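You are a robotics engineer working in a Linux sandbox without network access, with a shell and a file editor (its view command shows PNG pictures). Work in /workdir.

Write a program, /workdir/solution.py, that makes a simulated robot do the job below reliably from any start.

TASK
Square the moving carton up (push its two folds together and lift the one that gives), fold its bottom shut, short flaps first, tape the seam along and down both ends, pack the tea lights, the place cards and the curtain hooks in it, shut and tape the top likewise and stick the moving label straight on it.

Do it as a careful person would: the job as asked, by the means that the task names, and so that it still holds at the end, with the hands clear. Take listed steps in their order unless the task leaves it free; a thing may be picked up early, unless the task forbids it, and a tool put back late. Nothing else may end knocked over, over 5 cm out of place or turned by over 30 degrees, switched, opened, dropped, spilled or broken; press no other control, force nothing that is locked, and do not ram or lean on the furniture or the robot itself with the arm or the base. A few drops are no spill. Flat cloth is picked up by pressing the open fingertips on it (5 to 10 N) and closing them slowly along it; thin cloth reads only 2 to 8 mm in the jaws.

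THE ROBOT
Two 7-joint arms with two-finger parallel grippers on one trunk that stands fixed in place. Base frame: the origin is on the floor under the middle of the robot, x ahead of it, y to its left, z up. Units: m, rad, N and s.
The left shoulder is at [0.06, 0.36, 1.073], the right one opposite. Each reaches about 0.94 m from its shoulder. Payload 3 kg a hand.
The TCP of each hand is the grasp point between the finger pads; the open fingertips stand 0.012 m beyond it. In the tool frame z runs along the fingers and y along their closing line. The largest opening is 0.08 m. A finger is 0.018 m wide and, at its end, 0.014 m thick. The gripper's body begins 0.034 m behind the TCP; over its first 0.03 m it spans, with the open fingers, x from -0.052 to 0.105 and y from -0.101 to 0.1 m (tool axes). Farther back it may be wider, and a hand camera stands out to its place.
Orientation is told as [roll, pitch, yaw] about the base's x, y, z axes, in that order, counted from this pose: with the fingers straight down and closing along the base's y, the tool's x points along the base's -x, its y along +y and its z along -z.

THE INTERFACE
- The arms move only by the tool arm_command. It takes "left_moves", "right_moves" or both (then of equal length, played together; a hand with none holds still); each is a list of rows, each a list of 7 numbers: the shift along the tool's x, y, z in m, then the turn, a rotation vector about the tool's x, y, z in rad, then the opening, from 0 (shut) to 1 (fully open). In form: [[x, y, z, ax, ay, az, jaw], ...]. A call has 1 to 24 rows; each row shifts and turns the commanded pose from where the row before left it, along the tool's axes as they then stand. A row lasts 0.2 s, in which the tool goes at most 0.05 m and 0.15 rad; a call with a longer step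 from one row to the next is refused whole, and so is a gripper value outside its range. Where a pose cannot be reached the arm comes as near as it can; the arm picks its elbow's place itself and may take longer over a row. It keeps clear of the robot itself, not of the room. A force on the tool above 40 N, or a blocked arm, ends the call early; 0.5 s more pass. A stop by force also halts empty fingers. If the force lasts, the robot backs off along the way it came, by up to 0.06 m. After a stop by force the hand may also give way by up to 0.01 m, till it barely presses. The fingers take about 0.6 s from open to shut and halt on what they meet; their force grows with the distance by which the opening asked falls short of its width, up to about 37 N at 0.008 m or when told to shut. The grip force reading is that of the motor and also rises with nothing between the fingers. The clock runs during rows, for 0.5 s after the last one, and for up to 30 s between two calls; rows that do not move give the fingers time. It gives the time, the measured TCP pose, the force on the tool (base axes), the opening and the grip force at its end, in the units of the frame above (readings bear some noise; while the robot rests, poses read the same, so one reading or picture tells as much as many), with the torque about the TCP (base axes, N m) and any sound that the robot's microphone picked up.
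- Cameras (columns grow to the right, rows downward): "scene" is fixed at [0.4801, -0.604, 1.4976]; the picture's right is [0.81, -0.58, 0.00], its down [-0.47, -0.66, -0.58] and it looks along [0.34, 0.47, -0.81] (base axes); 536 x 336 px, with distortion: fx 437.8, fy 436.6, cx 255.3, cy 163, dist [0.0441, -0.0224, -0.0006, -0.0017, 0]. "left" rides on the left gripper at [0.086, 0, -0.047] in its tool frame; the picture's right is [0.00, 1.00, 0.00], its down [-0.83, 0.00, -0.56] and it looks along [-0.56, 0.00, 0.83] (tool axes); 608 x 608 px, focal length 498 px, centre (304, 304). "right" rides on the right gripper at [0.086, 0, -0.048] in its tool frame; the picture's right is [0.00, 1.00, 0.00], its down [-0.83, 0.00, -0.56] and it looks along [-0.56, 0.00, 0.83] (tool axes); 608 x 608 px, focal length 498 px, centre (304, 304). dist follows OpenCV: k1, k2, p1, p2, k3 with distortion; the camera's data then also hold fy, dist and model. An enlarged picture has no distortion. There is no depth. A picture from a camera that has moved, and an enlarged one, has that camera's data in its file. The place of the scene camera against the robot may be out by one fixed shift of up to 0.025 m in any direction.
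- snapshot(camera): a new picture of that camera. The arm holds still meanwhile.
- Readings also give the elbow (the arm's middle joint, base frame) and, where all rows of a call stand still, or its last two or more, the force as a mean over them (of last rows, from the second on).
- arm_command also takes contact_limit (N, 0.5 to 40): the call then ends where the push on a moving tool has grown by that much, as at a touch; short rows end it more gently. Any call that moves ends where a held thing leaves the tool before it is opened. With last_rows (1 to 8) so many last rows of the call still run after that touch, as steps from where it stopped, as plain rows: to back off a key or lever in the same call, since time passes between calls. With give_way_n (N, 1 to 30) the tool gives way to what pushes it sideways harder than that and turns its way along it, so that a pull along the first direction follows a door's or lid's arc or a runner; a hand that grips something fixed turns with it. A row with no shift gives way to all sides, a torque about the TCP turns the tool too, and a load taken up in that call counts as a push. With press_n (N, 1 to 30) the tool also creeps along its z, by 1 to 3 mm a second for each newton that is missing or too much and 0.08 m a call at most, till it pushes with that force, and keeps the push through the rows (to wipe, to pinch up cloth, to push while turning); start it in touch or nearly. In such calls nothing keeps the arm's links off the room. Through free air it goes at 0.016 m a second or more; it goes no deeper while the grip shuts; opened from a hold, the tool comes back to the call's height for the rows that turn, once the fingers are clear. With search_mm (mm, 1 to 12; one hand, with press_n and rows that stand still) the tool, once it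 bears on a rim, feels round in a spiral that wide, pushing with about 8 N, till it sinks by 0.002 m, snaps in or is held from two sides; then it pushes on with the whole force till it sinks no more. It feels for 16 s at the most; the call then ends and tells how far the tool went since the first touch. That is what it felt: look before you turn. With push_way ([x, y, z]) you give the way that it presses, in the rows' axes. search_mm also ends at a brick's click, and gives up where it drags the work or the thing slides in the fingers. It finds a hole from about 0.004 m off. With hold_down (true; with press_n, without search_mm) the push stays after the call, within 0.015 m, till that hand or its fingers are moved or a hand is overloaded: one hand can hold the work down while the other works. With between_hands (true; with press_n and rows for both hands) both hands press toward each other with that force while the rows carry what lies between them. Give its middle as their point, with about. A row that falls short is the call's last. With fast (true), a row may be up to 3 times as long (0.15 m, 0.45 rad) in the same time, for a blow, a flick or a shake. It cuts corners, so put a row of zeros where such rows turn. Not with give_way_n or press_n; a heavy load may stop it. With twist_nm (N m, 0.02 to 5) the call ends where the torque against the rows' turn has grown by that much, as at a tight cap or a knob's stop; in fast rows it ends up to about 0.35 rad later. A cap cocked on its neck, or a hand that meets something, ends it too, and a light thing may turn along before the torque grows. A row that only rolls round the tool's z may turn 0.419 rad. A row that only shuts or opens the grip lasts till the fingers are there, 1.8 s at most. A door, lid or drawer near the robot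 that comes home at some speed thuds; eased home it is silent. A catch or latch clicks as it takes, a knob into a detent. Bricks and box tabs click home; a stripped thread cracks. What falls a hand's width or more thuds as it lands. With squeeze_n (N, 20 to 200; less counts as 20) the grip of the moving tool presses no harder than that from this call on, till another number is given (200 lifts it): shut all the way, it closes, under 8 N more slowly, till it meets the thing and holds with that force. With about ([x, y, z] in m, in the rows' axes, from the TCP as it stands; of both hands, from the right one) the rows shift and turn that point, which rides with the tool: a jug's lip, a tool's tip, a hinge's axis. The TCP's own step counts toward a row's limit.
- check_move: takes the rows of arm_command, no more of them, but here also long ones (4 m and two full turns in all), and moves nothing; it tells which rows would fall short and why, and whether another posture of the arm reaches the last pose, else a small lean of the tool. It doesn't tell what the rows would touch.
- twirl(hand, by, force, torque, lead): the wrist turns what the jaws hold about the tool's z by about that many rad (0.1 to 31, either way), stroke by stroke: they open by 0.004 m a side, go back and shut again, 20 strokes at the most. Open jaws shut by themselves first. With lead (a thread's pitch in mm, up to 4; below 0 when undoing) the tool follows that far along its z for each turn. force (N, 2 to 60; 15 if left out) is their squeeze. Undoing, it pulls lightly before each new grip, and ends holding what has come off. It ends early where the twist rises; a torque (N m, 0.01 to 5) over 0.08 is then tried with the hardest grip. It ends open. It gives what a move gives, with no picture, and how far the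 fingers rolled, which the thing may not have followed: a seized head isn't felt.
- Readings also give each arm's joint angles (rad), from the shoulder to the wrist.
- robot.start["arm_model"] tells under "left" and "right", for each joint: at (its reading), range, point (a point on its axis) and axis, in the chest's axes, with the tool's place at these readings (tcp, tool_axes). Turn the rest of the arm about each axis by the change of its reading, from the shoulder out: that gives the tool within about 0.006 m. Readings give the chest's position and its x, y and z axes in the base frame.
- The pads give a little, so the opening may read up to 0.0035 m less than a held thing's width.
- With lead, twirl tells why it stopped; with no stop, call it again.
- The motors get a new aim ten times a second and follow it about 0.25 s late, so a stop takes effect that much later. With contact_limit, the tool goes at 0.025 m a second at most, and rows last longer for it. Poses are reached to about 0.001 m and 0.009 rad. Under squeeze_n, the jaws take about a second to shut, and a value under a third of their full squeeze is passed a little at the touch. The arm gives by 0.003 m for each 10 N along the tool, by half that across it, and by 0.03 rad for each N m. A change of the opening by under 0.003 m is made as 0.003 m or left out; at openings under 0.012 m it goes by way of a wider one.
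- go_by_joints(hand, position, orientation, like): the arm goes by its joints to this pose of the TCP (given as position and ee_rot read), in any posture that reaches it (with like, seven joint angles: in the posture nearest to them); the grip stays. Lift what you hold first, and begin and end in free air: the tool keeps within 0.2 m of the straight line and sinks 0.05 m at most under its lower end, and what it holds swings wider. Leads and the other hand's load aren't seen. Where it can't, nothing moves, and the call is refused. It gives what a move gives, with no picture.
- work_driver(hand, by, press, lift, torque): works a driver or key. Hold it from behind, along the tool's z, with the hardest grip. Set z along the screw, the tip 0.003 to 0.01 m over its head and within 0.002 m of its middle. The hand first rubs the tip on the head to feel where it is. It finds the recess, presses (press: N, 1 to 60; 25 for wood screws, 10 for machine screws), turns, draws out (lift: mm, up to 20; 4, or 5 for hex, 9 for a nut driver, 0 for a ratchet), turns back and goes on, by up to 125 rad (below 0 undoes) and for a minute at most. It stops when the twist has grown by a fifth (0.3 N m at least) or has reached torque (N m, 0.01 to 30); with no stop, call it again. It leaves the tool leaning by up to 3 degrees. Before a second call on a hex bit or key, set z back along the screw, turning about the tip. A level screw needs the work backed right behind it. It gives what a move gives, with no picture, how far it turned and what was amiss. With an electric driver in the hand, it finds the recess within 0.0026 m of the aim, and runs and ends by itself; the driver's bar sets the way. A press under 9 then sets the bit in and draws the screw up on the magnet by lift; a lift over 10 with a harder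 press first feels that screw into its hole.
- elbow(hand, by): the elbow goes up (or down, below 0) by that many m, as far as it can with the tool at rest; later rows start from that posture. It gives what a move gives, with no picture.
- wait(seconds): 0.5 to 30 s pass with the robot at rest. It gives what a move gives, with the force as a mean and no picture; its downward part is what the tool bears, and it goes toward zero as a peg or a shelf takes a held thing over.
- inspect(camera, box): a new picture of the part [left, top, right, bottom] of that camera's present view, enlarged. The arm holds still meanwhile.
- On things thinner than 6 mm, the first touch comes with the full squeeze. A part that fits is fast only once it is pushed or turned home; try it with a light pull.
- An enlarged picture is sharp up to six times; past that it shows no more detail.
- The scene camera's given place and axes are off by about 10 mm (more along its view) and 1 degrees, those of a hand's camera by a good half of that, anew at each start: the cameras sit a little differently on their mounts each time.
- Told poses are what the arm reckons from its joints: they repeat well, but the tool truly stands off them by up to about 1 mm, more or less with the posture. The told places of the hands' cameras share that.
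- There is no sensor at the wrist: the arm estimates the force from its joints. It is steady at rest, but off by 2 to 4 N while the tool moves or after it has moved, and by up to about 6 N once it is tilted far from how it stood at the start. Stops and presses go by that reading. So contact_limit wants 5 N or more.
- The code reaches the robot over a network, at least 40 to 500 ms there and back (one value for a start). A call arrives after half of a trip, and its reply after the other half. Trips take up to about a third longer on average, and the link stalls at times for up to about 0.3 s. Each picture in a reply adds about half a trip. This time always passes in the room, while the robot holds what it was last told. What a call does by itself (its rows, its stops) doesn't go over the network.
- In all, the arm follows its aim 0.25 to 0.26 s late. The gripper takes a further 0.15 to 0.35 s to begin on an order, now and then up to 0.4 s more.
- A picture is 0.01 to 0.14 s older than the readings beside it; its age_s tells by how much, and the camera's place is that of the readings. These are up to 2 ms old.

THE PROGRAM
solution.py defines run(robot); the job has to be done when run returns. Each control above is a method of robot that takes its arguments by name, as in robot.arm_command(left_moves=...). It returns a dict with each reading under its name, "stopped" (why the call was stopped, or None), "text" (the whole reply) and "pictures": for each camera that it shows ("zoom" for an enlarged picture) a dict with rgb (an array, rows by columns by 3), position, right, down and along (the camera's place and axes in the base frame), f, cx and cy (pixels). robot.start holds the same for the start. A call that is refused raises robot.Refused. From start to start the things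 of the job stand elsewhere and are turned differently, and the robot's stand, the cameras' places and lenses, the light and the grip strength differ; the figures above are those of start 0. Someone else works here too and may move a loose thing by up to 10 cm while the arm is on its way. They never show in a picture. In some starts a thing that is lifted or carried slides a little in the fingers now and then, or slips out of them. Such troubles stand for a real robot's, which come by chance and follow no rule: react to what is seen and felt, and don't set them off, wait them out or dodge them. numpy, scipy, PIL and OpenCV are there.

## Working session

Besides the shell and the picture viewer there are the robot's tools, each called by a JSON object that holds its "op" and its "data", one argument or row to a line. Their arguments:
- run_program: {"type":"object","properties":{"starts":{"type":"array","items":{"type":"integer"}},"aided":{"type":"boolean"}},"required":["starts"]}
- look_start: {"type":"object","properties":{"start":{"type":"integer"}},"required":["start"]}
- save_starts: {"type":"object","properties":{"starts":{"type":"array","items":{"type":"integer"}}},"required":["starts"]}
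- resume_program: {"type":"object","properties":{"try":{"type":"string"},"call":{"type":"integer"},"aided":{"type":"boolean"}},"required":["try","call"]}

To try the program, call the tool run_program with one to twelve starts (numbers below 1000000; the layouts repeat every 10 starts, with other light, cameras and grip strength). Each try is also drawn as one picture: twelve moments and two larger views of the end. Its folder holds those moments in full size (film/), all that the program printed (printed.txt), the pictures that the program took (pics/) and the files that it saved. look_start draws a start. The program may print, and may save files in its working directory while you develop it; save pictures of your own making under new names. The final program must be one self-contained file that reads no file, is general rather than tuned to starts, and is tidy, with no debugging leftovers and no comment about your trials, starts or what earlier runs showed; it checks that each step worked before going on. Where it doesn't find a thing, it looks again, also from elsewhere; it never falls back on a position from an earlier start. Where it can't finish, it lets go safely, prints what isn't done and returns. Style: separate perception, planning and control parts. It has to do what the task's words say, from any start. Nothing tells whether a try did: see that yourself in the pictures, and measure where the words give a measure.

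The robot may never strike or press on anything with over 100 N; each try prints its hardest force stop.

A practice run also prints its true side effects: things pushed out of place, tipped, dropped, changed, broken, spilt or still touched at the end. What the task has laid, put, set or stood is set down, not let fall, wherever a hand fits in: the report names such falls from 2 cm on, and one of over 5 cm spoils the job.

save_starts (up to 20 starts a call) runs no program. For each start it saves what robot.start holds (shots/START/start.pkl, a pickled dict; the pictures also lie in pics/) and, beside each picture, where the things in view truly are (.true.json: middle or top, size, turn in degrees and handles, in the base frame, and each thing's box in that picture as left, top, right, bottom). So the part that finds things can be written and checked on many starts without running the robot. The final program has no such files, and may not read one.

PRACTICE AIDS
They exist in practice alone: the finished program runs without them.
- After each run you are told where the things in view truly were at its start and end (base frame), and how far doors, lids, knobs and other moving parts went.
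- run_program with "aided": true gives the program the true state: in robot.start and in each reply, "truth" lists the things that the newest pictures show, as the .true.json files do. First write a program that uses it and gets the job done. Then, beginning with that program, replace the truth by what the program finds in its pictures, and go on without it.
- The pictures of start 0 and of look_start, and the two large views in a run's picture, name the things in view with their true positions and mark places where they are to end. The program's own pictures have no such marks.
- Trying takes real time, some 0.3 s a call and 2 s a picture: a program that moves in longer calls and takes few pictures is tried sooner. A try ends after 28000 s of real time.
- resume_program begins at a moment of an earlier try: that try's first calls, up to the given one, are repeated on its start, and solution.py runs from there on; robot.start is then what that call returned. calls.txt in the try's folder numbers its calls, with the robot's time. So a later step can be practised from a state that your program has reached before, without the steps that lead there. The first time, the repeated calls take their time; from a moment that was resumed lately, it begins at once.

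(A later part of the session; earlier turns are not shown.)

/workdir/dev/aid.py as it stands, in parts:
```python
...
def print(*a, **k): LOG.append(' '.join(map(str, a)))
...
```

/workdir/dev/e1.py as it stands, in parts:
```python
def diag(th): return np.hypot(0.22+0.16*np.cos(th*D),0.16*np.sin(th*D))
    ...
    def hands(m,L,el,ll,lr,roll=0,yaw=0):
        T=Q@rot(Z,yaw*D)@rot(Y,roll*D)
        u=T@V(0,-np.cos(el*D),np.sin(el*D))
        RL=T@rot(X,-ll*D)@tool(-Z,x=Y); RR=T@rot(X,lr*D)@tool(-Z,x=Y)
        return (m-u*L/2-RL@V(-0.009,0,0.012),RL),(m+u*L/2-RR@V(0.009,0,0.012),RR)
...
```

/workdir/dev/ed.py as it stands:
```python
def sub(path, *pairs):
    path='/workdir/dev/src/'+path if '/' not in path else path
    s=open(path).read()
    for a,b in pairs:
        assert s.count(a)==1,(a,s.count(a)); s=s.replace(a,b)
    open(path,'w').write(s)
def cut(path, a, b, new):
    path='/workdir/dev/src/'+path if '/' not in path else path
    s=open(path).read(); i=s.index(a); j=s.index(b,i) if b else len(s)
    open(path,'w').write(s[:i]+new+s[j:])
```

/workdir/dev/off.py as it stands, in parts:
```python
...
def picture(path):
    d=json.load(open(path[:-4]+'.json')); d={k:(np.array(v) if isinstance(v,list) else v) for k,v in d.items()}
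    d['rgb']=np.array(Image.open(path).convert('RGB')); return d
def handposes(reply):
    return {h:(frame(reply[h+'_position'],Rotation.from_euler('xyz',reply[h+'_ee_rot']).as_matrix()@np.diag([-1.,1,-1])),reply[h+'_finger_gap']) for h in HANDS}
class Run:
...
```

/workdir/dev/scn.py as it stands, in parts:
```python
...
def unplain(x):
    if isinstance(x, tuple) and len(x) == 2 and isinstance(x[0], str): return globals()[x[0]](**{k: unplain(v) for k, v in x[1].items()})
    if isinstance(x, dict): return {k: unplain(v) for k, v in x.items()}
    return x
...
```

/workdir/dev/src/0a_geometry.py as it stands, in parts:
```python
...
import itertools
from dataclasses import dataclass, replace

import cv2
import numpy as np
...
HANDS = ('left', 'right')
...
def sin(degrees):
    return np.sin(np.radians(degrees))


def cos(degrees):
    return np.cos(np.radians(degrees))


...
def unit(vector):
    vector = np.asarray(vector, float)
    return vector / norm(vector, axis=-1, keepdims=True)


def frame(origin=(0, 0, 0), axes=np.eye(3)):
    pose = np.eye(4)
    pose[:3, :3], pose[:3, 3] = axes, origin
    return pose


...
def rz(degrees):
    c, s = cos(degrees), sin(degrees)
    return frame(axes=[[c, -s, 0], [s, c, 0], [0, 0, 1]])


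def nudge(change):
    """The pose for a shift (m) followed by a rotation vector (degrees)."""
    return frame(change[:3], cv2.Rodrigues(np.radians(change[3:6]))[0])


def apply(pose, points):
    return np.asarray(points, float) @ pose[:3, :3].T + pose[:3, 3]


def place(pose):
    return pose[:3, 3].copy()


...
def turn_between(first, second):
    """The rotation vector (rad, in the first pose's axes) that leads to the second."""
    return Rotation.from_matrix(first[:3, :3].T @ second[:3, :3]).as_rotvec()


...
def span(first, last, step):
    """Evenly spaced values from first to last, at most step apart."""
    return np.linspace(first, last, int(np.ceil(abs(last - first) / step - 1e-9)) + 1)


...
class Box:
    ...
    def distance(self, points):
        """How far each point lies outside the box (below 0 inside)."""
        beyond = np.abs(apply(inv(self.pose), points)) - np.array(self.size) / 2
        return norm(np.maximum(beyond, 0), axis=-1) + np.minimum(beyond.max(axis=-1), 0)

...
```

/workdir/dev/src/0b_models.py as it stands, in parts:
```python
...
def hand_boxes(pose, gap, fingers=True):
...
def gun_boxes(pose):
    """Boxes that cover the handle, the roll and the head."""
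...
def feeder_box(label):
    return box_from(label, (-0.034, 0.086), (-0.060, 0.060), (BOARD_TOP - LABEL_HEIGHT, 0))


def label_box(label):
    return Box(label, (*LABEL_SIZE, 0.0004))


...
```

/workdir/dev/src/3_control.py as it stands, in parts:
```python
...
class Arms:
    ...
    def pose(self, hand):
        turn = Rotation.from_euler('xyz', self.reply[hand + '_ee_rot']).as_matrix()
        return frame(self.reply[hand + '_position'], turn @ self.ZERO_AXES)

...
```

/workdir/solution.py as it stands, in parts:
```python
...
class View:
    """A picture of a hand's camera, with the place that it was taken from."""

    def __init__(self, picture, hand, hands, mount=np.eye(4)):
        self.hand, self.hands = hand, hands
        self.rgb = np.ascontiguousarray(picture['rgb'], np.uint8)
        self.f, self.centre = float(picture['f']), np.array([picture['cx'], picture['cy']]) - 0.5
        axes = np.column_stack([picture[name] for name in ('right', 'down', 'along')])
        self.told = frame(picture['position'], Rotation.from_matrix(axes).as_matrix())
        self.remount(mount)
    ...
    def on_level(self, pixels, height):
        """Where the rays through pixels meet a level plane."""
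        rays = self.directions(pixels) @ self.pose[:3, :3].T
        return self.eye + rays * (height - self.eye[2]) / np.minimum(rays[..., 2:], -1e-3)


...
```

View /workdir/v/a.png

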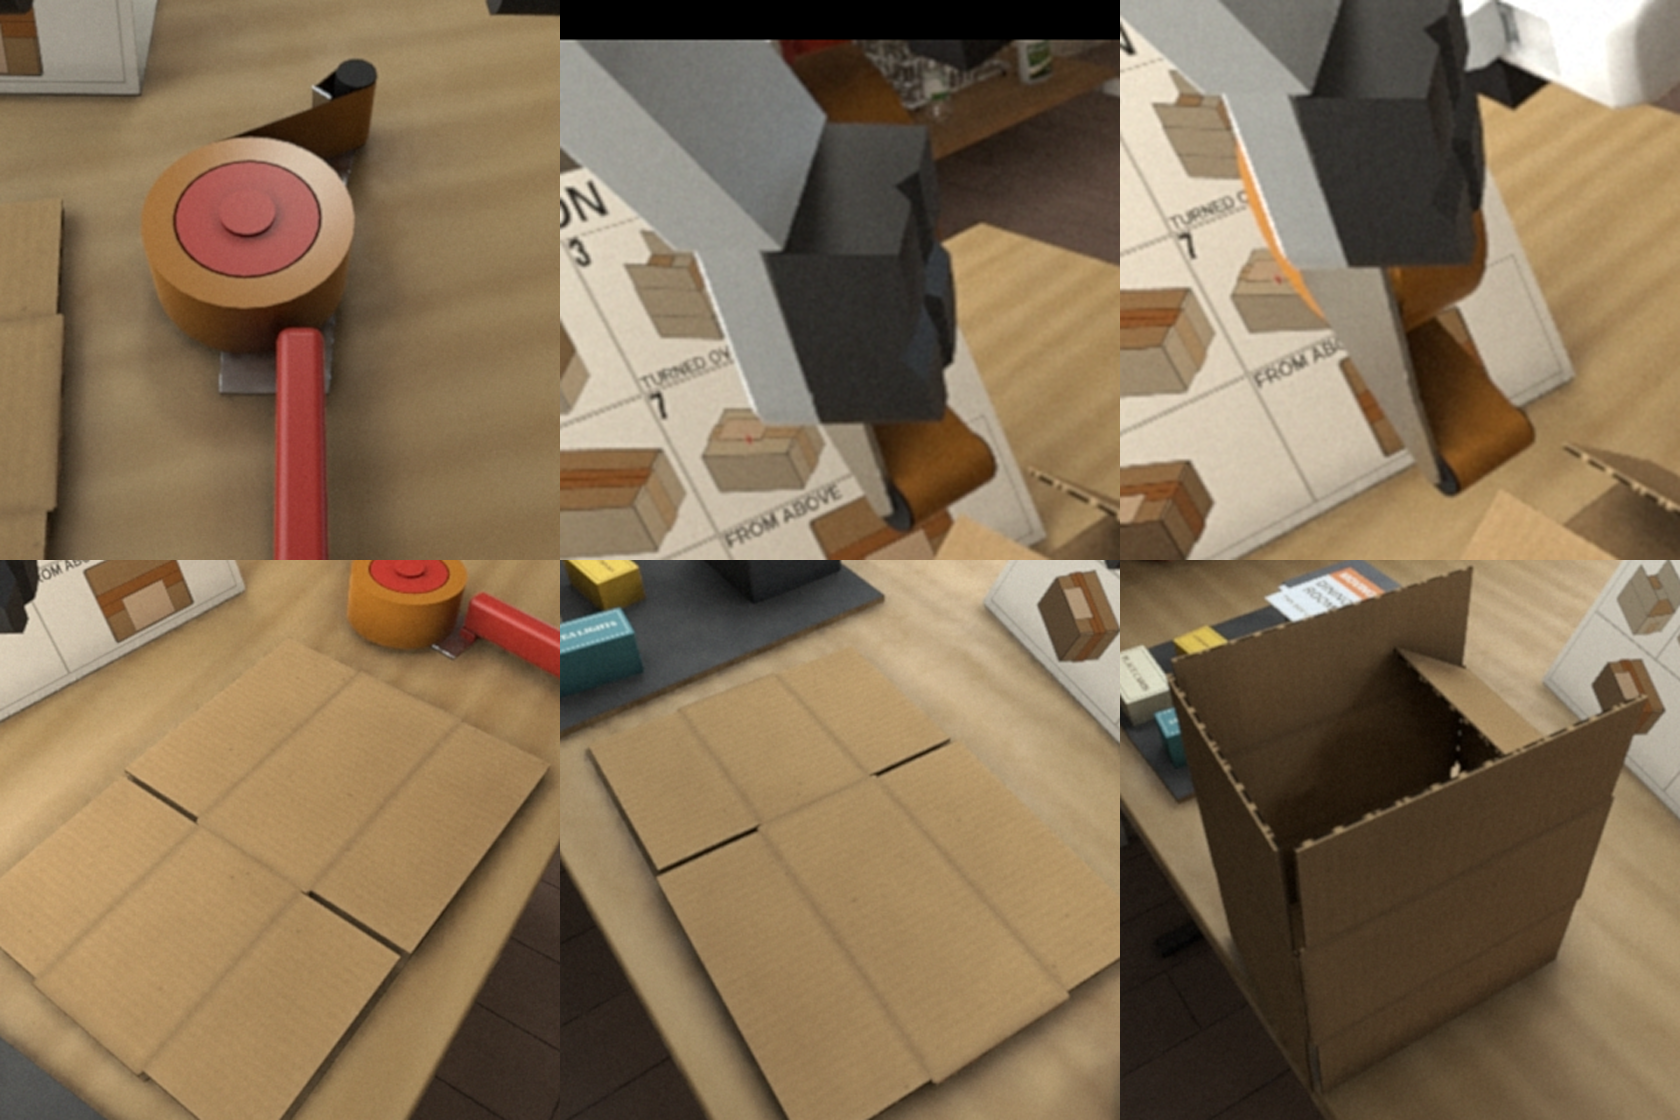

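```bash
cd /workdir; cp dev/src/1a_views.py dev/old_views.py; cat > dev/src/1a_views.py <<'E'
# ---------------------------------------------------------------------------
# Perception: laying the edges of a model onto pictures
# ---------------------------------------------------------------------------

@lru_cache(maxsize=None)
def box_edges(size, step=0.004):
    """Points along the edges of a box, each with a second point a little farther along."""
    half, pairs = np.array(size) / 2, []
    for axis in range(3):
        count = min(int(size[axis] / step), 60)
        along = np.outer((np.arange(count) + 0.5) / max(count, 1) * 2 - 1, np.eye(3)[axis])
        for signs in itertools.product((-1, 1), repeat=2):
            points = (np.insert(signs, axis, 0) + along) * half
            pairs.append(np.stack([points, points + 0.001 * np.eye(3)[axis]], axis=1))
    return np.vstack(pairs)


def ring(pose, radius):
    """The same for a circle round the z axis of a pose."""
    angles = np.linspace(0, 360, int(1600 * radius), endpoint=False)[:, None] + (0, 1)
    return apply(pose, np.stack([radius * cos(angles), radius * sin(angles), 0 * angles], axis=-1))


def line(first, last):
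    """The same for a straight line."""
    points = np.linspace(first, last, max(2, round(norm(np.subtract(last, first)) / 0.004 + 0.1)))
    return np.stack([points, points + 0.001 * unit(points[-1] - points[0])], axis=1)


@dataclass
class Shape:
    """The edges that a thing shows, and the boxes that may hide them."""

    edges: np.ndarray
    solids: list

    @classmethod
    def of(cls, boxes, *lines):
        return cls(np.vstack([apply(box.pose, box_edges(box.size)) for box in boxes] + list(lines)), boxes)

    def at(self, pose):
        return Shape(apply(pose, self.edges), [Box(pose @ box.pose, box.size) for box in self.solids])


class View:
    """A picture of a hand's camera, with the place that it was taken from."""

    DIRECTIONS = 12

    def __init__(self, picture, hand, hands, mount=np.eye(4)):
        self.hand = hand
        self.rgb = np.ascontiguousarray(picture['rgb'], np.uint8)
        self.f, self.centre = float(picture['f']), np.array([picture['cx'], picture['cy']]) - 0.5
        axes = np.column_stack([picture[name] for name in ('right', 'down', 'along')])
        self.told = frame(picture['position'], Rotation.from_matrix(axes).as_matrix())
        self.remount(mount)
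        self.robot = [Box(box.pose, tuple(np.add(box.size, 0.006))) for state in hands.values()
                      for box in hand_boxes(*state) if box.distance(place(self.told)) > 0.02]
        self.tones = cv2.GaussianBlur(np.log(self.rgb.astype(np.float32) + 20), (0, 0), 0.7)
        self._edge_maps = {}

    def remount(self, mount):
        self.pose = self.told @ mount
        self.inverse = inv(self.pose)
        self.eye = place(self.pose)

    def pixels(self, points):
        local = apply(self.inverse, points)
        return self.centre + self.f * local[..., :2] / np.maximum(local[..., 2:], 1e-3)

    def on_level(self, pixels, height):
        """Where the rays through pixels meet a level plane."""
        plane = (np.asarray(pixels, float) - self.centre) / self.f
        rays = plane @ self.pose[:3, :2].T + self.pose[:3, 2]
        return self.eye + rays * (height - self.eye[2]) / np.minimum(rays[..., 2:], -1e-3)

    def inside(self, pixels, border=3):
        return ((pixels > border) & (pixels < np.array(self.rgb.shape[1::-1]) - 1 - border)).all(axis=-1)

    def sees(self, points, solids=()):
        """Which points lie in the picture with no solid and no hand before them."""
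        seen = self.inside(self.pixels(points))
        for box in [*solids, *self.robot]:
            inverse, half = inv(box.pose), np.array(box.size) / 2 - 0.0002
            start = apply(inverse, points[seen])
            way = apply(inverse, self.eye) - start + 1e-12
            first, second = (-half - start) / way, (half - start) / way
            enter, leave = np.minimum(first, second).max(axis=1), np.maximum(first, second).min(axis=1)
            seen[seen] = np.maximum(enter, 0) >= np.minimum(leave, 1)
        return seen

    def sample(self, image, pixels):
        pixels = np.asarray(pixels, np.float32)
        grid = pixels.reshape(len(pixels), -1, 2)
        values = cv2.remap(image, grid, None, cv2.INTER_LINEAR, borderMode=cv2.BORDER_REPLICATE)
        return values.reshape(*pixels.shape[:-1], -1)

    def outline(self, edges):
        """The pixels of edge points, and the directions across the edges."""
        pixels = self.pixels(edges)
        along = unit(pixels[..., 1, :] - pixels[..., 0, :] + 1e-9)
        return pixels[..., 0, :], along[..., ::-1] * (1, -1)

    @cached_property
    def edge_strength(self):
        """For each direction, how plainly (0 to 1) each pixel lies on an edge across it."""
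        tones = cv2.GaussianBlur(self.tones, (0, 0), 0.8)
        gx, gy = (cv2.Sobel(tones, -1, *order) / 8 for order in ((1, 0), (0, 1)))
        xx, xy, yy = ((a * b).sum(axis=2) for a, b in ((gx, gx), (gx, gy), (gy, gy)))
        maps = []
        for angle in np.arange(self.DIRECTIONS) * 180 / self.DIRECTIONS:
            c, s = float(cos(angle)), float(sin(angle))
            across = np.maximum(c * c * xx + 2 * c * s * xy + s * s * yy, 0)
            strength = np.maximum(np.sqrt(across) - 1.5 * np.sqrt(np.maximum(xx + yy - across, 0)) - 0.006, 0)
            maps.append(strength / (strength + 0.03))
        return maps

    def agreement(self, edges, blur):
        """How well each edge point lies on an edge of the picture, less what chance gives there."""
        if blur not in self._edge_maps:
            self._edge_maps[blur] = np.stack([
                (cv2.GaussianBlur(strength, (0, 0), blur) - cv2.blur(strength, (12 * blur + 1,) * 2)) * blur ** 0.5
                for strength in self.edge_strength])
        pixels, across = self.outline(edges)
        direction = np.rint(np.arctan2(across[..., 1], across[..., 0]) * self.DIRECTIONS / np.pi).astype(int)
        inside = self.inside(pixels)
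        columns, rows = np.moveaxis(np.rint(pixels * inside[..., None]).astype(int), -1, 0)
        return self._edge_maps[blur][direction % self.DIRECTIONS, rows, columns] * inside

    def nearest_edges(self, edges, reach):
        """For each edge point a pixel on the picture's edge within reach, the way across it and its plainness."""
        pixels, across = self.outline(edges)
        offsets = np.arange(-reach - 2, reach + 2.1, 0.5)
        along = across[:, ::-1] * (1, -1)
        tones = sum(self.sample(self.tones, (pixels + step * along)[:, None] + offsets[:, None] * across[:, None])
                    for step in (-2, -1, 0, 1, 2)) / 5
        slope = norm(tones[:, 2:] - tones[:, :-2], axis=-1)
        before, middle, after = slope[:, :-2], slope[:, 1:-1], slope[:, 2:]
        plainness = np.maximum(middle - 0.012, 0)
        plainness = (middle >= before) * (middle > after) * plainness / (plainness + 0.03)
        best = np.arange(len(edges)), np.argmax(plainness * np.exp(-(offsets[2:-2] / reach) ** 2), axis=1)
        fraction = (after - before)[best] / np.maximum((2 * middle - before - after)[best], 1e-6) / 4
        found = offsets[2:-2][best[1]] + np.clip(fraction, -0.25, 0.25)
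        return pixels + found[:, None] * across, across, plainness[best]


def shown(view, shape, others):
    return view.sees(shape.edges[:, 0], shape.solids + others)


def search(views, shape, changes, others, blur, count=150):
    """How well a shape agrees with the pictures after each of some small changes of its pose."""
    scores = np.zeros(len(changes))
    for view in views:
        edges = shape.edges[shown(view, shape, others)]
        step = max(1, len(shape.edges) // (2 * count))
        for part in np.array_split(np.arange(len(changes)), len(changes) // 2000 + 1):
            moved = edges[::step].reshape(-1, 3) @ changes[part, :3, :3].swapaxes(1, 2) + changes[part, None, :3, 3]
            scores[part] += step * view.agreement(moved.reshape(len(part), -1, 2, 3), blur).sum(axis=1)
    return scores


def slides(pose, reach, step, turn, turn_step):
    """Changes that slide a pose over the table and turn it about the vertical."""
    spots = [spot for spot in itertools.product(span(-reach, reach, step), repeat=2) if np.hypot(*spot) < reach + step]
    turns = np.array([frame(place(pose)) @ rz(angle) @ frame(-place(pose)) for angle in span(-turn, turn, turn_step)])
    changes = np.repeat(turns[None], len(spots), axis=0)
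    changes[:, :, :2, 3] += np.array(spots)[:, None]
    return changes.reshape(-1, 4, 4)


def slid(pose, values):
    """A pose shifted over the table and turned about the vertical."""
    return frame(place(pose) + (*values[:2], 0), rz(values[2])[:3, :3] @ pose[:3, :3])


def agreement(views, shape, others, blur=1):
    return sum(view.agreement(shape.edges[shown(view, shape, others)], blur).sum() for view in views)


def support(views, shape, others):
    """The share of a shape's edges in view that the pictures bear out."""
    hits = []
    for view in views:
        edges = shape.edges[shown(view, shape, others)]
        if len(edges):
            found, _, plainness = view.nearest_edges(edges, 2)
            hits.extend(plainness * (norm(found - view.pixels(edges[:, 0]), axis=1) < 1.5))
    return np.sum(hits) / (len(hits) + 20)


def refine(views, model, spread, others, reaches=(5, 3, 2, 2), start=None):
    """The values for which a model's edges lie best on those of the pictures.

    The model makes a shape from the values; the spread tells how far from 0 each is likely to be.
    """
    spread = np.array(spread, float)
    values = np.zeros(len(spread)) if start is None else start
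    for reach in reaches:
        shape, pairs = model(values), []
        for view in views:
            seen = shown(view, shape, others)
            if seen.any():
                pairs.append((view, seen, *view.nearest_edges(shape.edges[seen], reach)))

        def misses(values):
            points = model(values).edges[:, 0]
            return np.concatenate([[]] + [((view.pixels(points[seen]) - found) * across).sum(axis=1)
                                          for view, seen, found, across, _ in pairs])

        miss, plainness = misses(values), np.concatenate([[]] + [pair[-1] for pair in pairs])
        slopes = np.column_stack([(misses(values + step) - miss) * 100 for step in np.diag(spread) / 100])
        step = np.zeros(len(values))
        for _ in range(8):
            weights = 0.1 * plainness / (1 + ((miss + slopes @ step) / (0.35 * reach)) ** 2)
            step = -np.linalg.solve(slopes.T * weights @ slopes + np.eye(len(step)),
                                    slopes.T * weights @ miss + values / spread)
        values = values + step * spread
    return values


E
python3 - <<'E'
exec(open('dev/ed.py').read())
sub('0a_geometry.py',("from dataclasses import dataclass, replace\n","from dataclasses import dataclass, replace\nfrom functools import cached_property, lru_cache\n"))
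E
cat > dev/t19.py <<'E'
exec(open('dev/scn.py').read())
def fresh(R,q): 
    V=[R.view(i) for i in q['views']]
    return V
def truthfit(R):
    q=R.rec['queries'][0]; S=unplain(pickle.loads(q['result'])); V=fresh(R,q)
    def model(x):
        m={h:nudge(x[6*i:6*i+6]) for i,h in enumerate(HANDS)}
        for v in V: v.remount(m[v.hand])
        y=x[12:].reshape(-1,3)
        return Shape.of([Box(slid(b.pose,d),b.size) for b,d in zip([S.board,label_box(S.label),*S.packs.values()],y)])
    x0=np.r_[[np.r_[place(R.mount[h]),np.degrees(turn_between(np.eye(4),R.mount[h]))] for h in HANDS]].ravel()
    x=refine(V,model,[.005,.005,.008,.5,.5,.5]*2+[.01,.01,3]*5,[feeder_box(S.label),*gun_boxes(S.gun)],(10,8,5,3,2,2),np.r_[x0,np.zeros(15)])
    return V,S,x,x0,model
if __name__=='__main__' and 't19' in sys.argv[0]:
  for n in ('080_start50','080_start51','080_start54','078_start47','078_start42'):
    R=Run(n); t=time.time(); V,S,x,x0,model=truthfit(R); k=np.array([1000]*3+[1]*3)
    print(n,'%.1fs'%(time.time()-t),'support %.2f'%support(V,model(x),[feeder_box(S.label)]))
    print('  sift',np.round(x0.reshape(2,6)*k,1).ravel()); print('  edge',np.round(x[:12].reshape(2,6)*k,1).ravel()); print('  off ',np.round(x[12:].reshape(-1,3)*(1000,1000,1),1).tolist())
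E
python3 dev/t19.py
```

```text
080_start50 0.6s support 0.82
  sift [ 4.9  6.1 -3.9 -0.1 -0.1  0.3 -1.3 -5.6 -2.1  0.  -0.6  0.2]
  edge [ 3.4  4.9 -3.9 -0.2  0.1  0.1 -4.5 -3.  -3.9  0.2 -0.3  0. ]
  off  [[1.7, 1.0, -0.1], [0.7, 1.2, -0.1], [1.7, 1.2, 0.0], [0.8, 0.7, -0.2], [0.9, 1.1, -0.1]]
080_start51 0.6s support 0.90
  sift [-0.2 -0.3  1.7  0.3 -0.9 -0.1 -0.3 -0.7 -1.1  0.2 -0.2 -0.5]
  edge [-2.2 -0.3  1.   0.3 -0.6 -0.3 -3.2 -0.7 -0.4  0.2  0.  -0.5]
  off  [[0.3, 0.5, 0.4], [-0.1, 1.0, 0.5], [0.6, 0.8, 0.4], [-0.5, 0.8, 0.5], [-0.3, 0.4, 0.3]]
080_start54 0.6s support 0.89
  sift [ 2.6  1.8 10.3 -0.9 -0.5 -0.2  5.6  0.3 10.3 -0.2 -0.2  0.1]
  edge [ 3.1  2.6 10.5 -0.8 -0.5 -0.3  5.   3.6  8.8  0.  -0.1  0. ]
  off  [[-0.6, 0.9, 0.7], [-1.1, 0.7, 0.7], [-0.7, -0.1, 0.6], [-1.5, 0.5, 0.6], [-1.3, 0.8, 0.6]]
078_start47 0.6s support 0.84
  sift [ 7.5 -3.6 -0.8  0.5 -0.6 -0.1 -1.1  3.2  1.2  0.2  0.6 -0.5]
  edge [ 7.2 -3.1 -0.6  0.6 -0.5 -0.2  0.5  4.8  0.9  0.3  0.5 -0.5]
  off  [[-0.3, 0.3, -0.0], [-1.4, 0.8, 0.1], [0.1, 0.4, 0.0], [-0.2, 0.7, -0.1], [-0.9, 0.7, 0.1]]
078_start42 0.6s support 0.88
  sift [ 0.1 -3.  -7.2 -0.5  0.5 -0.4  1.2  0.2  5.9  0.1 -0.5  0.5]
  edge [ 0.9 -0.6 -7.2 -0.3  0.4 -0.4  0.6  1.7  6.   0.2 -0.5  0.5]
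  off  [[-0.3, 0.5, -0.1], [-0.3, 0.4, 0.1], [-0.4, 0.7, -0.1], [-0.3, 0.8, -0.1], [-0.1, 0.7, -0.0]]
```

```bash
cd /workdir; ls; ls dev dev/src; wc dev/src/*; ls runs | tail -30
```

```text
dev
pics
runs
shots
solution.py
start0
v
dev:
aid.py
base0.py
build.py
cf.py
e1.py
e2.py
e3.py
e4.py
ed.py
ik.py
kin.py
lay.py
lib1.py
lib2.py
mont.py
off.py
old_views.py
rec.py
scn.py
show.py
src
sv.py
t1.py
t10.py
t11.py
t12.py
t13.py
t14.py
t15.py
t16.py
t17.py
t18.py
t19.py
t2.py
t3.py
t4.py
t5.py
t6.py
t7.py
t8.py
t9.py
util.py
x1.py
x2.py
x3.py
x4.py
x5.py

dev/src:
0a_geometry.py
0b_models.py
1a_views.py
2_planning.py
3_control.py
4_job.py
  132   467  3851 dev/src/0a_geometry.py
  116   632  4685 dev/src/0b_models.py
  221  1291 10795 dev/src/1a_views.py
  415  2647 19683 dev/src/2_planning.py
  140   654  6275 dev/src/3_control.py
  387  1688 20061 dev/src/4_job.py
 1411  7379 65350 total
072_start31
072_start38
073_start31
074_start31
075_start31
075_start38
076_start30
076_start31
076_start38
077_start30
077_start31
077_start38
078_start40
078_start41
078_start42
078_start43
078_start44
078_start45
078_start46
078_start47
078_start48
078_start49
079_start48
080_start50
080_start51
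080_start53
080_start54
080_start55
080_start56
080_start58
```

```bash
cd /workdir; cat dev/src/0a_geometry.py dev/src/0b_models.py dev/src/1a_views.py
```

```text
"""Erect a moving carton, tape its bottom, pack it, tape its top and label it.

Parts: geometry, perception (what is where), planning (hand poses for each
step), control (arm motion) and the job, which looks, acts and checks in turn.
Lengths are in m and angles in degrees; poses are 4 x 4 matrices in the base frame.
"""
import itertools
from dataclasses import dataclass, replace
from functools import cached_property, lru_cache

import cv2
import numpy as np
from numpy.linalg import inv, norm
from scipy.optimize import least_squares
from scipy.spatial.transform import Rotation

# ---------------------------------------------------------------------------
# Geometry
# ---------------------------------------------------------------------------

X, Y, Z = np.eye(3)
HANDS = ('left', 'right')
SIDE = {'left': 1, 'right': -1}


def sin(degrees):
    return np.sin(np.radians(degrees))


def cos(degrees):
    return np.cos(np.radians(degrees))


def wrap(degrees, period=360):
    return (degrees + period / 2) % period - period / 2


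def unit(vector):
    vector = np.asarray(vector, float)
    return vector / norm(vector, axis=-1, keepdims=True)


def frame(origin=(0, 0, 0), axes=np.eye(3)):
    pose = np.eye(4)
    pose[:3, :3], pose[:3, 3] = axes, origin
    return pose


def shift(x=0.0, y=0.0, z=0.0):
    return frame((x, y, z))


def rx(degrees):
    c, s = cos(degrees), sin(degrees)
    return frame(axes=[[1, 0, 0], [0, c, -s], [0, s, c]])


def ry(degrees):
    c, s = cos(degrees), sin(degrees)
    return frame(axes=[[c, 0, s], [0, 1, 0], [-s, 0, c]])


def rz(degrees):
    c, s = cos(degrees), sin(degrees)
    return frame(axes=[[c, -s, 0], [s, c, 0], [0, 0, 1]])


def nudge(change):
    """The pose for a shift (m) followed by a rotation vector (degrees)."""
    return frame(change[:3], cv2.Rodrigues(np.radians(change[3:6]))[0])


def apply(pose, points):
    return np.asarray(points, float) @ pose[:3, :3].T + pose[:3, 3]


def place(pose):
    return pose[:3, 3].copy()


def heading(pose):
    return np.degrees(np.arctan2(pose[1, 0], pose[0, 0]))


def turn_between(first, second):
    """The rotation vector (rad, in the first pose's axes) that leads to the second."""
    return Rotation.from_matrix(first[:3, :3].T @ second[:3, :3]).as_rotvec()


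def apart(first, second):
    """The distance and the angle between two poses."""
    return norm(place(first) - place(second)), np.degrees(norm(turn_between(first, second)))


def between(first, second, share):
    turn = Rotation.from_rotvec(share * turn_between(first, second)).as_matrix()
    return frame(place(first) + share * (place(second) - place(first)), first[:3, :3] @ turn)


def pointing(along, camera_side):
    """Tool axes with the fingers along one direction and the camera toward the other."""
    z = unit(along)
    x = unit(camera_side - z * np.dot(camera_side, z))
    return frame(axes=np.column_stack([x, np.cross(z, x), z]))


def span(first, last, step):
    """Evenly spaced values from first to last, at most step apart."""
    return np.linspace(first, last, int(np.ceil(abs(last - first) / step - 1e-9)) + 1)


@dataclass
class Box:
    pose: np.ndarray
    size: tuple

    def distance(self, points):
        """How far each point lies outside the box (below 0 inside)."""
        beyond = np.abs(apply(inv(self.pose), points)) - np.array(self.size) / 2
        return norm(np.maximum(beyond, 0), axis=-1) + np.minimum(beyond.max(axis=-1), 0)

    def corners(self):
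        signs = np.array(list(itertools.product((-1, 1), repeat=3)))
        return apply(self.pose, signs * np.array(self.size) / 2)


def box_from(pose, x, y, z):
    """The box that covers these ranges in the axes of a pose."""
    ranges = np.array([x, y, z], float)
    return Box(pose @ frame(ranges.mean(axis=1)), tuple(np.abs(ranges[:, 1] - ranges[:, 0])))


# ---------------------------------------------------------------------------
# What the things and the hands measure
# ---------------------------------------------------------------------------

TABLE = 0.74
BOARD_SIZE = (0.35, 0.26, 0.009)
BOARD_TOP = TABLE + BOARD_SIZE[2]
PACK_SIZES = {'tea lights': (0.082, 0.042, 0.042), 'place cards': (0.095, 0.052, 0.030),
              'curtain hooks': (0.075, 0.045, 0.034)}
LABEL_SIZE = (0.114, 0.076)
LABEL_HEIGHT = 0.824

# The carton: between the middles of its walls, and from the middle of a wall to its hinges.
LENGTH, WIDTH, FLAP, PLY = 0.223, 0.164, 0.080, 0.0035
LONG_HINGE, SHORT_HINGE, FACE = 0.051, 0.047, 0.049
STANDING, CLOSED = LONG_HINGE + FLAP, LONG_HINGE + PLY / 2
FLAT_WIDTH = 0.383
FLAPS = NEAR, FAR, LEFT, RIGHT = range(4)

# The tape gun, from the middle of its roller; it lies on its side, the handle toward -y.
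ROLLER_RADIUS, ROLL_RADIUS, ROLL_CENTRE = 0.012, 0.0545, (-0.0625, -0.1065)
HANDLE = (-0.050, -0.028), (-0.297, -0.168), (-0.017, 0.017)
GUN_HEIGHT = TABLE + 0.029

OPENING, TIP, FINGER = 0.08, 0.012, 0.009
SHOULDER = {hand: np.array([0.06, 0.36 * SIDE[hand], 1.073]) for hand in HANDS}
CAMERA = shift(0.086, 0, -0.047) @ ry(-34.26) @ rz(90)


def hand_boxes(pose, gap, fingers=True):
    parts = [((-0.024, 0.024), (-0.101, 0.101), (-0.105, -0.034)),
             ((-0.052, 0.0), (-0.018, 0.018), (-0.080, -0.042)),
             ((0.0, 0.112), (-0.018, 0.018), (-0.080, -0.047)),
             ((-0.047, 0.047), (-0.047, 0.047), (-0.300, -0.105))]
    for side in (1, -1) if fingers else ():
        parts.append(((-FINGER, FINGER), (side * gap / 2, side * (gap / 2 + 0.014)), (-0.008, TIP)))
        parts.append(((-0.011, 0.011), (side * gap / 2, side * (gap / 2 + 0.024)), (-0.034, -0.008)))
    return [box_from(pose, *part) for part in parts]


def gun_boxes(pose):
    """Boxes that cover the handle, the roll and the head."""
    hub = pose @ shift(*ROLL_CENTRE)
    roll = [box_from(hub @ rz(turn), (-0.052, 0.052), (-0.0215, 0.0215), (-0.029, 0.024))
            for turn in (0, 45, 90, 135)]
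    return [box_from(pose, *HANDLE), box_from(pose, (-0.05, 0.012), (-0.06, 0.012), (-0.029, 0.026)),
            Box(hub, (0.028, 0.028, 0.058)), *roll]


def feeder_box(label):
    return box_from(label, (-0.034, 0.086), (-0.060, 0.060), (BOARD_TOP - LABEL_HEIGHT, 0))


def label_box(label):
    return Box(label, (*LABEL_SIZE, 0.0004))


@dataclass(frozen=True)
class Carton:
    """The opened carton: x runs along its seam and z toward the flaps called upper."""

    pose: np.ndarray
    corner: float = 90.0
    upper: tuple = (0.0, 0.0, 0.0, 0.0)
    lower: tuple = (0.0, 0.0, 0.0, 0.0)

    @property
    def face(self):
        """The middle of the plane in which the upper flaps are hinged."""
        return self.pose @ shift(z=FACE)

    def folded(self, angles):
        return replace(self, upper=tuple(angles.get(flap, old) for flap, old in enumerate(self.upper)))

    def wall(self, flap):
        """A wall's middle, with x along it and y inward, and its length."""
        if flap in (NEAR, FAR):
            side = 1 if flap == FAR else -1
            return self.pose @ shift(side * LENGTH / 2) @ rz(self.corner + 90 - 90 * side), WIDTH
        side = 1 if flap == LEFT else -1
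        middle = side * WIDTH / 2 * np.array([cos(self.corner), sin(self.corner)])
        return self.pose @ shift(*middle) @ rz(90 + 90 * side), LENGTH

    def flap_box(self, flap, end=1):
        wall, length = self.wall(flap)
        hinge = SHORT_HINGE if flap in (NEAR, FAR) else LONG_HINGE
        angle = (self.upper if end > 0 else self.lower)[flap]
        half = length / 2 - (0.0055 if flap in (NEAR, FAR) else 0.0015)
        return box_from(wall @ shift(z=end * hinge) @ rx(-end * angle),
                        (-half, half), (-PLY / 2, PLY / 2), (0, end * FLAP))

    def boxes(self):
        walls = []
        for flap in FLAPS:
            wall, length = self.wall(flap)
            height = 2 * (SHORT_HINGE if flap in (NEAR, FAR) else LONG_HINGE)
            walls.append(Box(wall, (length + (-PLY if flap in (NEAR, FAR) else PLY), PLY, height)))
        return walls + [self.flap_box(flap, end) for end in (1, -1) for flap in FLAPS]


@dataclass
class Scene:
    """What lies on the table besides the carton."""

    table_edge: float
    board: Box
    label: np.ndarray
    gun: np.ndarray
    packs: dict

    def obstacles(self, without=None):
        packs = [box for name, box in self.packs.items() if name != without]
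        gun = [] if without == 'gun' else gun_boxes(self.gun)
        return [self.board, feeder_box(self.label), label_box(self.label), *gun, *packs]


# ---------------------------------------------------------------------------
# Perception: laying the edges of a model onto pictures
# ---------------------------------------------------------------------------

@lru_cache(maxsize=None)
def box_edges(size, step=0.004):
    """Points along the edges of a box, each with a second point a little farther along."""
    half, pairs = np.array(size) / 2, []
    for axis in range(3):
        count = min(int(size[axis] / step), 60)
        along = np.outer((np.arange(count) + 0.5) / max(count, 1) * 2 - 1, np.eye(3)[axis])
        for signs in itertools.product((-1, 1), repeat=2):
            points = (np.insert(signs, axis, 0) + along) * half
            pairs.append(np.stack([points, points + 0.001 * np.eye(3)[axis]], axis=1))
    return np.vstack(pairs)


def ring(pose, radius):
    """The same for a circle round the z axis of a pose."""
    angles = np.linspace(0, 360, int(1600 * radius), endpoint=False)[:, None] + (0, 1)
    return apply(pose, np.stack([radius * cos(angles), radius * sin(angles), 0 * angles], axis=-1))


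def line(first, last):
    """The same for a straight line."""
    points = np.linspace(first, last, max(2, round(norm(np.subtract(last, first)) / 0.004 + 0.1)))
    return np.stack([points, points + 0.001 * unit(points[-1] - points[0])], axis=1)


@dataclass
class Shape:
    """The edges that a thing shows, and the boxes that may hide them."""

    edges: np.ndarray
    solids: list

    @classmethod
    def of(cls, boxes, *lines):
        return cls(np.vstack([apply(box.pose, box_edges(box.size)) for box in boxes] + list(lines)), boxes)

    def at(self, pose):
        return Shape(apply(pose, self.edges), [Box(pose @ box.pose, box.size) for box in self.solids])


class View:
    """A picture of a hand's camera, with the place that it was taken from."""

    DIRECTIONS = 12

    def __init__(self, picture, hand, hands, mount=np.eye(4)):
        self.hand = hand
        self.rgb = np.ascontiguousarray(picture['rgb'], np.uint8)
        self.f, self.centre = float(picture['f']), np.array([picture['cx'], picture['cy']]) - 0.5
        axes = np.column_stack([picture[name] for name in ('right', 'down', 'along')])
        self.told = frame(picture['position'], Rotation.from_matrix(axes).as_matrix())
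        self.remount(mount)
        self.robot = [Box(box.pose, tuple(np.add(box.size, 0.006))) for state in hands.values()
                      for box in hand_boxes(*state) if box.distance(place(self.told)) > 0.02]
        self.tones = cv2.GaussianBlur(np.log(self.rgb.astype(np.float32) + 20), (0, 0), 0.7)
        self._edge_maps = {}

    def remount(self, mount):
        self.pose = self.told @ mount
        self.inverse = inv(self.pose)
        self.eye = place(self.pose)

    def pixels(self, points):
        local = apply(self.inverse, points)
        return self.centre + self.f * local[..., :2] / np.maximum(local[..., 2:], 1e-3)

    def on_level(self, pixels, height):
        """Where the rays through pixels meet a level plane."""
        plane = (np.asarray(pixels, float) - self.centre) / self.f
        rays = plane @ self.pose[:3, :2].T + self.pose[:3, 2]
        return self.eye + rays * (height - self.eye[2]) / np.minimum(rays[..., 2:], -1e-3)

    def inside(self, pixels, border=3):
        return ((pixels > border) & (pixels < np.array(self.rgb.shape[1::-1]) - 1 - border)).all(axis=-1)

    def sees(self, points, solids=()):
        """Which points lie in the picture with no solid and no hand before them."""
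        seen = self.inside(self.pixels(points))
        for box in [*solids, *self.robot]:
            inverse, half = inv(box.pose), np.array(box.size) / 2 - 0.0002
            start = apply(inverse, points[seen])
            way = apply(inverse, self.eye) - start + 1e-12
            first, second = (-half - start) / way, (half - start) / way
            enter, leave = np.minimum(first, second).max(axis=1), np.maximum(first, second).min(axis=1)
            seen[seen] = np.maximum(enter, 0) >= np.minimum(leave, 1)
        return seen

    def sample(self, image, pixels):
        pixels = np.asarray(pixels, np.float32)
        grid = pixels.reshape(len(pixels), -1, 2)
        values = cv2.remap(image, grid, None, cv2.INTER_LINEAR, borderMode=cv2.BORDER_REPLICATE)
        return values.reshape(*pixels.shape[:-1], -1)

    def outline(self, edges):
        """The pixels of edge points, and the directions across the edges."""
        pixels = self.pixels(edges)
        along = unit(pixels[..., 1, :] - pixels[..., 0, :] + 1e-9)
        return pixels[..., 0, :], along[..., ::-1] * (1, -1)

    @cached_property
    def edge_strength(self):
        """For each direction, how plainly (0 to 1) each pixel lies on an edge across it."""
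        tones = cv2.GaussianBlur(self.tones, (0, 0), 0.8)
        gx, gy = (cv2.Sobel(tones, -1, *order) / 8 for order in ((1, 0), (0, 1)))
        xx, xy, yy = ((a * b).sum(axis=2) for a, b in ((gx, gx), (gx, gy), (gy, gy)))
        maps = []
        for angle in np.arange(self.DIRECTIONS) * 180 / self.DIRECTIONS:
            c, s = float(cos(angle)), float(sin(angle))
            across = np.maximum(c * c * xx + 2 * c * s * xy + s * s * yy, 0)
            strength = np.maximum(np.sqrt(across) - 1.5 * np.sqrt(np.maximum(xx + yy - across, 0)) - 0.006, 0)
            maps.append(strength / (strength + 0.03))
        return maps

    def agreement(self, edges, blur):
        """How well each edge point lies on an edge of the picture, less what chance gives there."""
        if blur not in self._edge_maps:
            self._edge_maps[blur] = np.stack([
                (cv2.GaussianBlur(strength, (0, 0), blur) - cv2.blur(strength, (12 * blur + 1,) * 2)) * blur ** 0.5
                for strength in self.edge_strength])
        pixels, across = self.outline(edges)
        direction = np.rint(np.arctan2(across[..., 1], across[..., 0]) * self.DIRECTIONS / np.pi).astype(int)
        inside = self.inside(pixels)
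        columns, rows = np.moveaxis(np.rint(pixels * inside[..., None]).astype(int), -1, 0)
        return self._edge_maps[blur][direction % self.DIRECTIONS, rows, columns] * inside

    def nearest_edges(self, edges, reach):
        """For each edge point a pixel on the picture's edge within reach, the way across it and its plainness."""
        pixels, across = self.outline(edges)
        offsets = np.arange(-reach - 2, reach + 2.1, 0.5)
        along = across[:, ::-1] * (1, -1)
        tones = sum(self.sample(self.tones, (pixels + step * along)[:, None] + offsets[:, None] * across[:, None])
                    for step in (-2, -1, 0, 1, 2)) / 5
        slope = norm(tones[:, 2:] - tones[:, :-2], axis=-1)
        before, middle, after = slope[:, :-2], slope[:, 1:-1], slope[:, 2:]
        plainness = np.maximum(middle - 0.012, 0)
        plainness = (middle >= before) * (middle > after) * plainness / (plainness + 0.03)
        best = np.arange(len(edges)), np.argmax(plainness * np.exp(-(offsets[2:-2] / reach) ** 2), axis=1)
        fraction = (after - before)[best] / np.maximum((2 * middle - before - after)[best], 1e-6) / 4
        found = offsets[2:-2][best[1]] + np.clip(fraction, -0.25, 0.25)
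        return pixels + found[:, None] * across, across, plainness[best]


def shown(view, shape, others):
    return view.sees(shape.edges[:, 0], shape.solids + others)


def search(views, shape, changes, others, blur, count=150):
    """How well a shape agrees with the pictures after each of some small changes of its pose."""
    scores = np.zeros(len(changes))
    for view in views:
        edges = shape.edges[shown(view, shape, others)]
        step = max(1, len(shape.edges) // (2 * count))
        for part in np.array_split(np.arange(len(changes)), len(changes) // 2000 + 1):
            moved = edges[::step].reshape(-1, 3) @ changes[part, :3, :3].swapaxes(1, 2) + changes[part, None, :3, 3]
            scores[part] += step * view.agreement(moved.reshape(len(part), -1, 2, 3), blur).sum(axis=1)
    return scores


def slides(pose, reach, step, turn, turn_step):
    """Changes that slide a pose over the table and turn it about the vertical."""
    spots = [spot for spot in itertools.product(span(-reach, reach, step), repeat=2) if np.hypot(*spot) < reach + step]
    turns = np.array([frame(place(pose)) @ rz(angle) @ frame(-place(pose)) for angle in span(-turn, turn, turn_step)])
    changes = np.repeat(turns[None], len(spots), axis=0)
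    changes[:, :, :2, 3] += np.array(spots)[:, None]
    return changes.reshape(-1, 4, 4)


def slid(pose, values):
    """A pose shifted over the table and turned about the vertical."""
    return frame(place(pose) + (*values[:2], 0), rz(values[2])[:3, :3] @ pose[:3, :3])


def agreement(views, shape, others, blur=1):
    return sum(view.agreement(shape.edges[shown(view, shape, others)], blur).sum() for view in views)


def support(views, shape, others):
    """The share of a shape's edges in view that the pictures bear out."""
    hits = []
    for view in views:
        edges = shape.edges[shown(view, shape, others)]
        if len(edges):
            found, _, plainness = view.nearest_edges(edges, 2)
            hits.extend(plainness * (norm(found - view.pixels(edges[:, 0]), axis=1) < 1.5))
    return np.sum(hits) / (len(hits) + 20)


def refine(views, model, spread, others, reaches=(5, 3, 2, 2), start=None):
    """The values for which a model's edges lie best on those of the pictures.

    The model makes a shape from the values; the spread tells how far from 0 each is likely to be.
    """
    spread = np.array(spread, float)
    values = np.zeros(len(spread)) if start is None else start
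    for reach in reaches:
        shape, pairs = model(values), []
        for view in views:
            seen = shown(view, shape, others)
            if seen.any():
                pairs.append((view, seen, *view.nearest_edges(shape.edges[seen], reach)))

        def misses(values):
            points = model(values).edges[:, 0]
            return np.concatenate([[]] + [((view.pixels(points[seen]) - found) * across).sum(axis=1)
                                          for view, seen, found, across, _ in pairs])

        miss, plainness = misses(values), np.concatenate([[]] + [pair[-1] for pair in pairs])
        slopes = np.column_stack([(misses(values + step) - miss) * 100 for step in np.diag(spread) / 100])
        step = np.zeros(len(values))
        for _ in range(8):
            weights = 0.1 * plainness / (1 + ((miss + slopes @ step) / (0.35 * reach)) ** 2)
            step = -np.linalg.solve(slopes.T * weights @ slopes + np.eye(len(step)),
                                    slopes.T * weights @ miss + values / spread)
        values = values + step * spread
    return values
```

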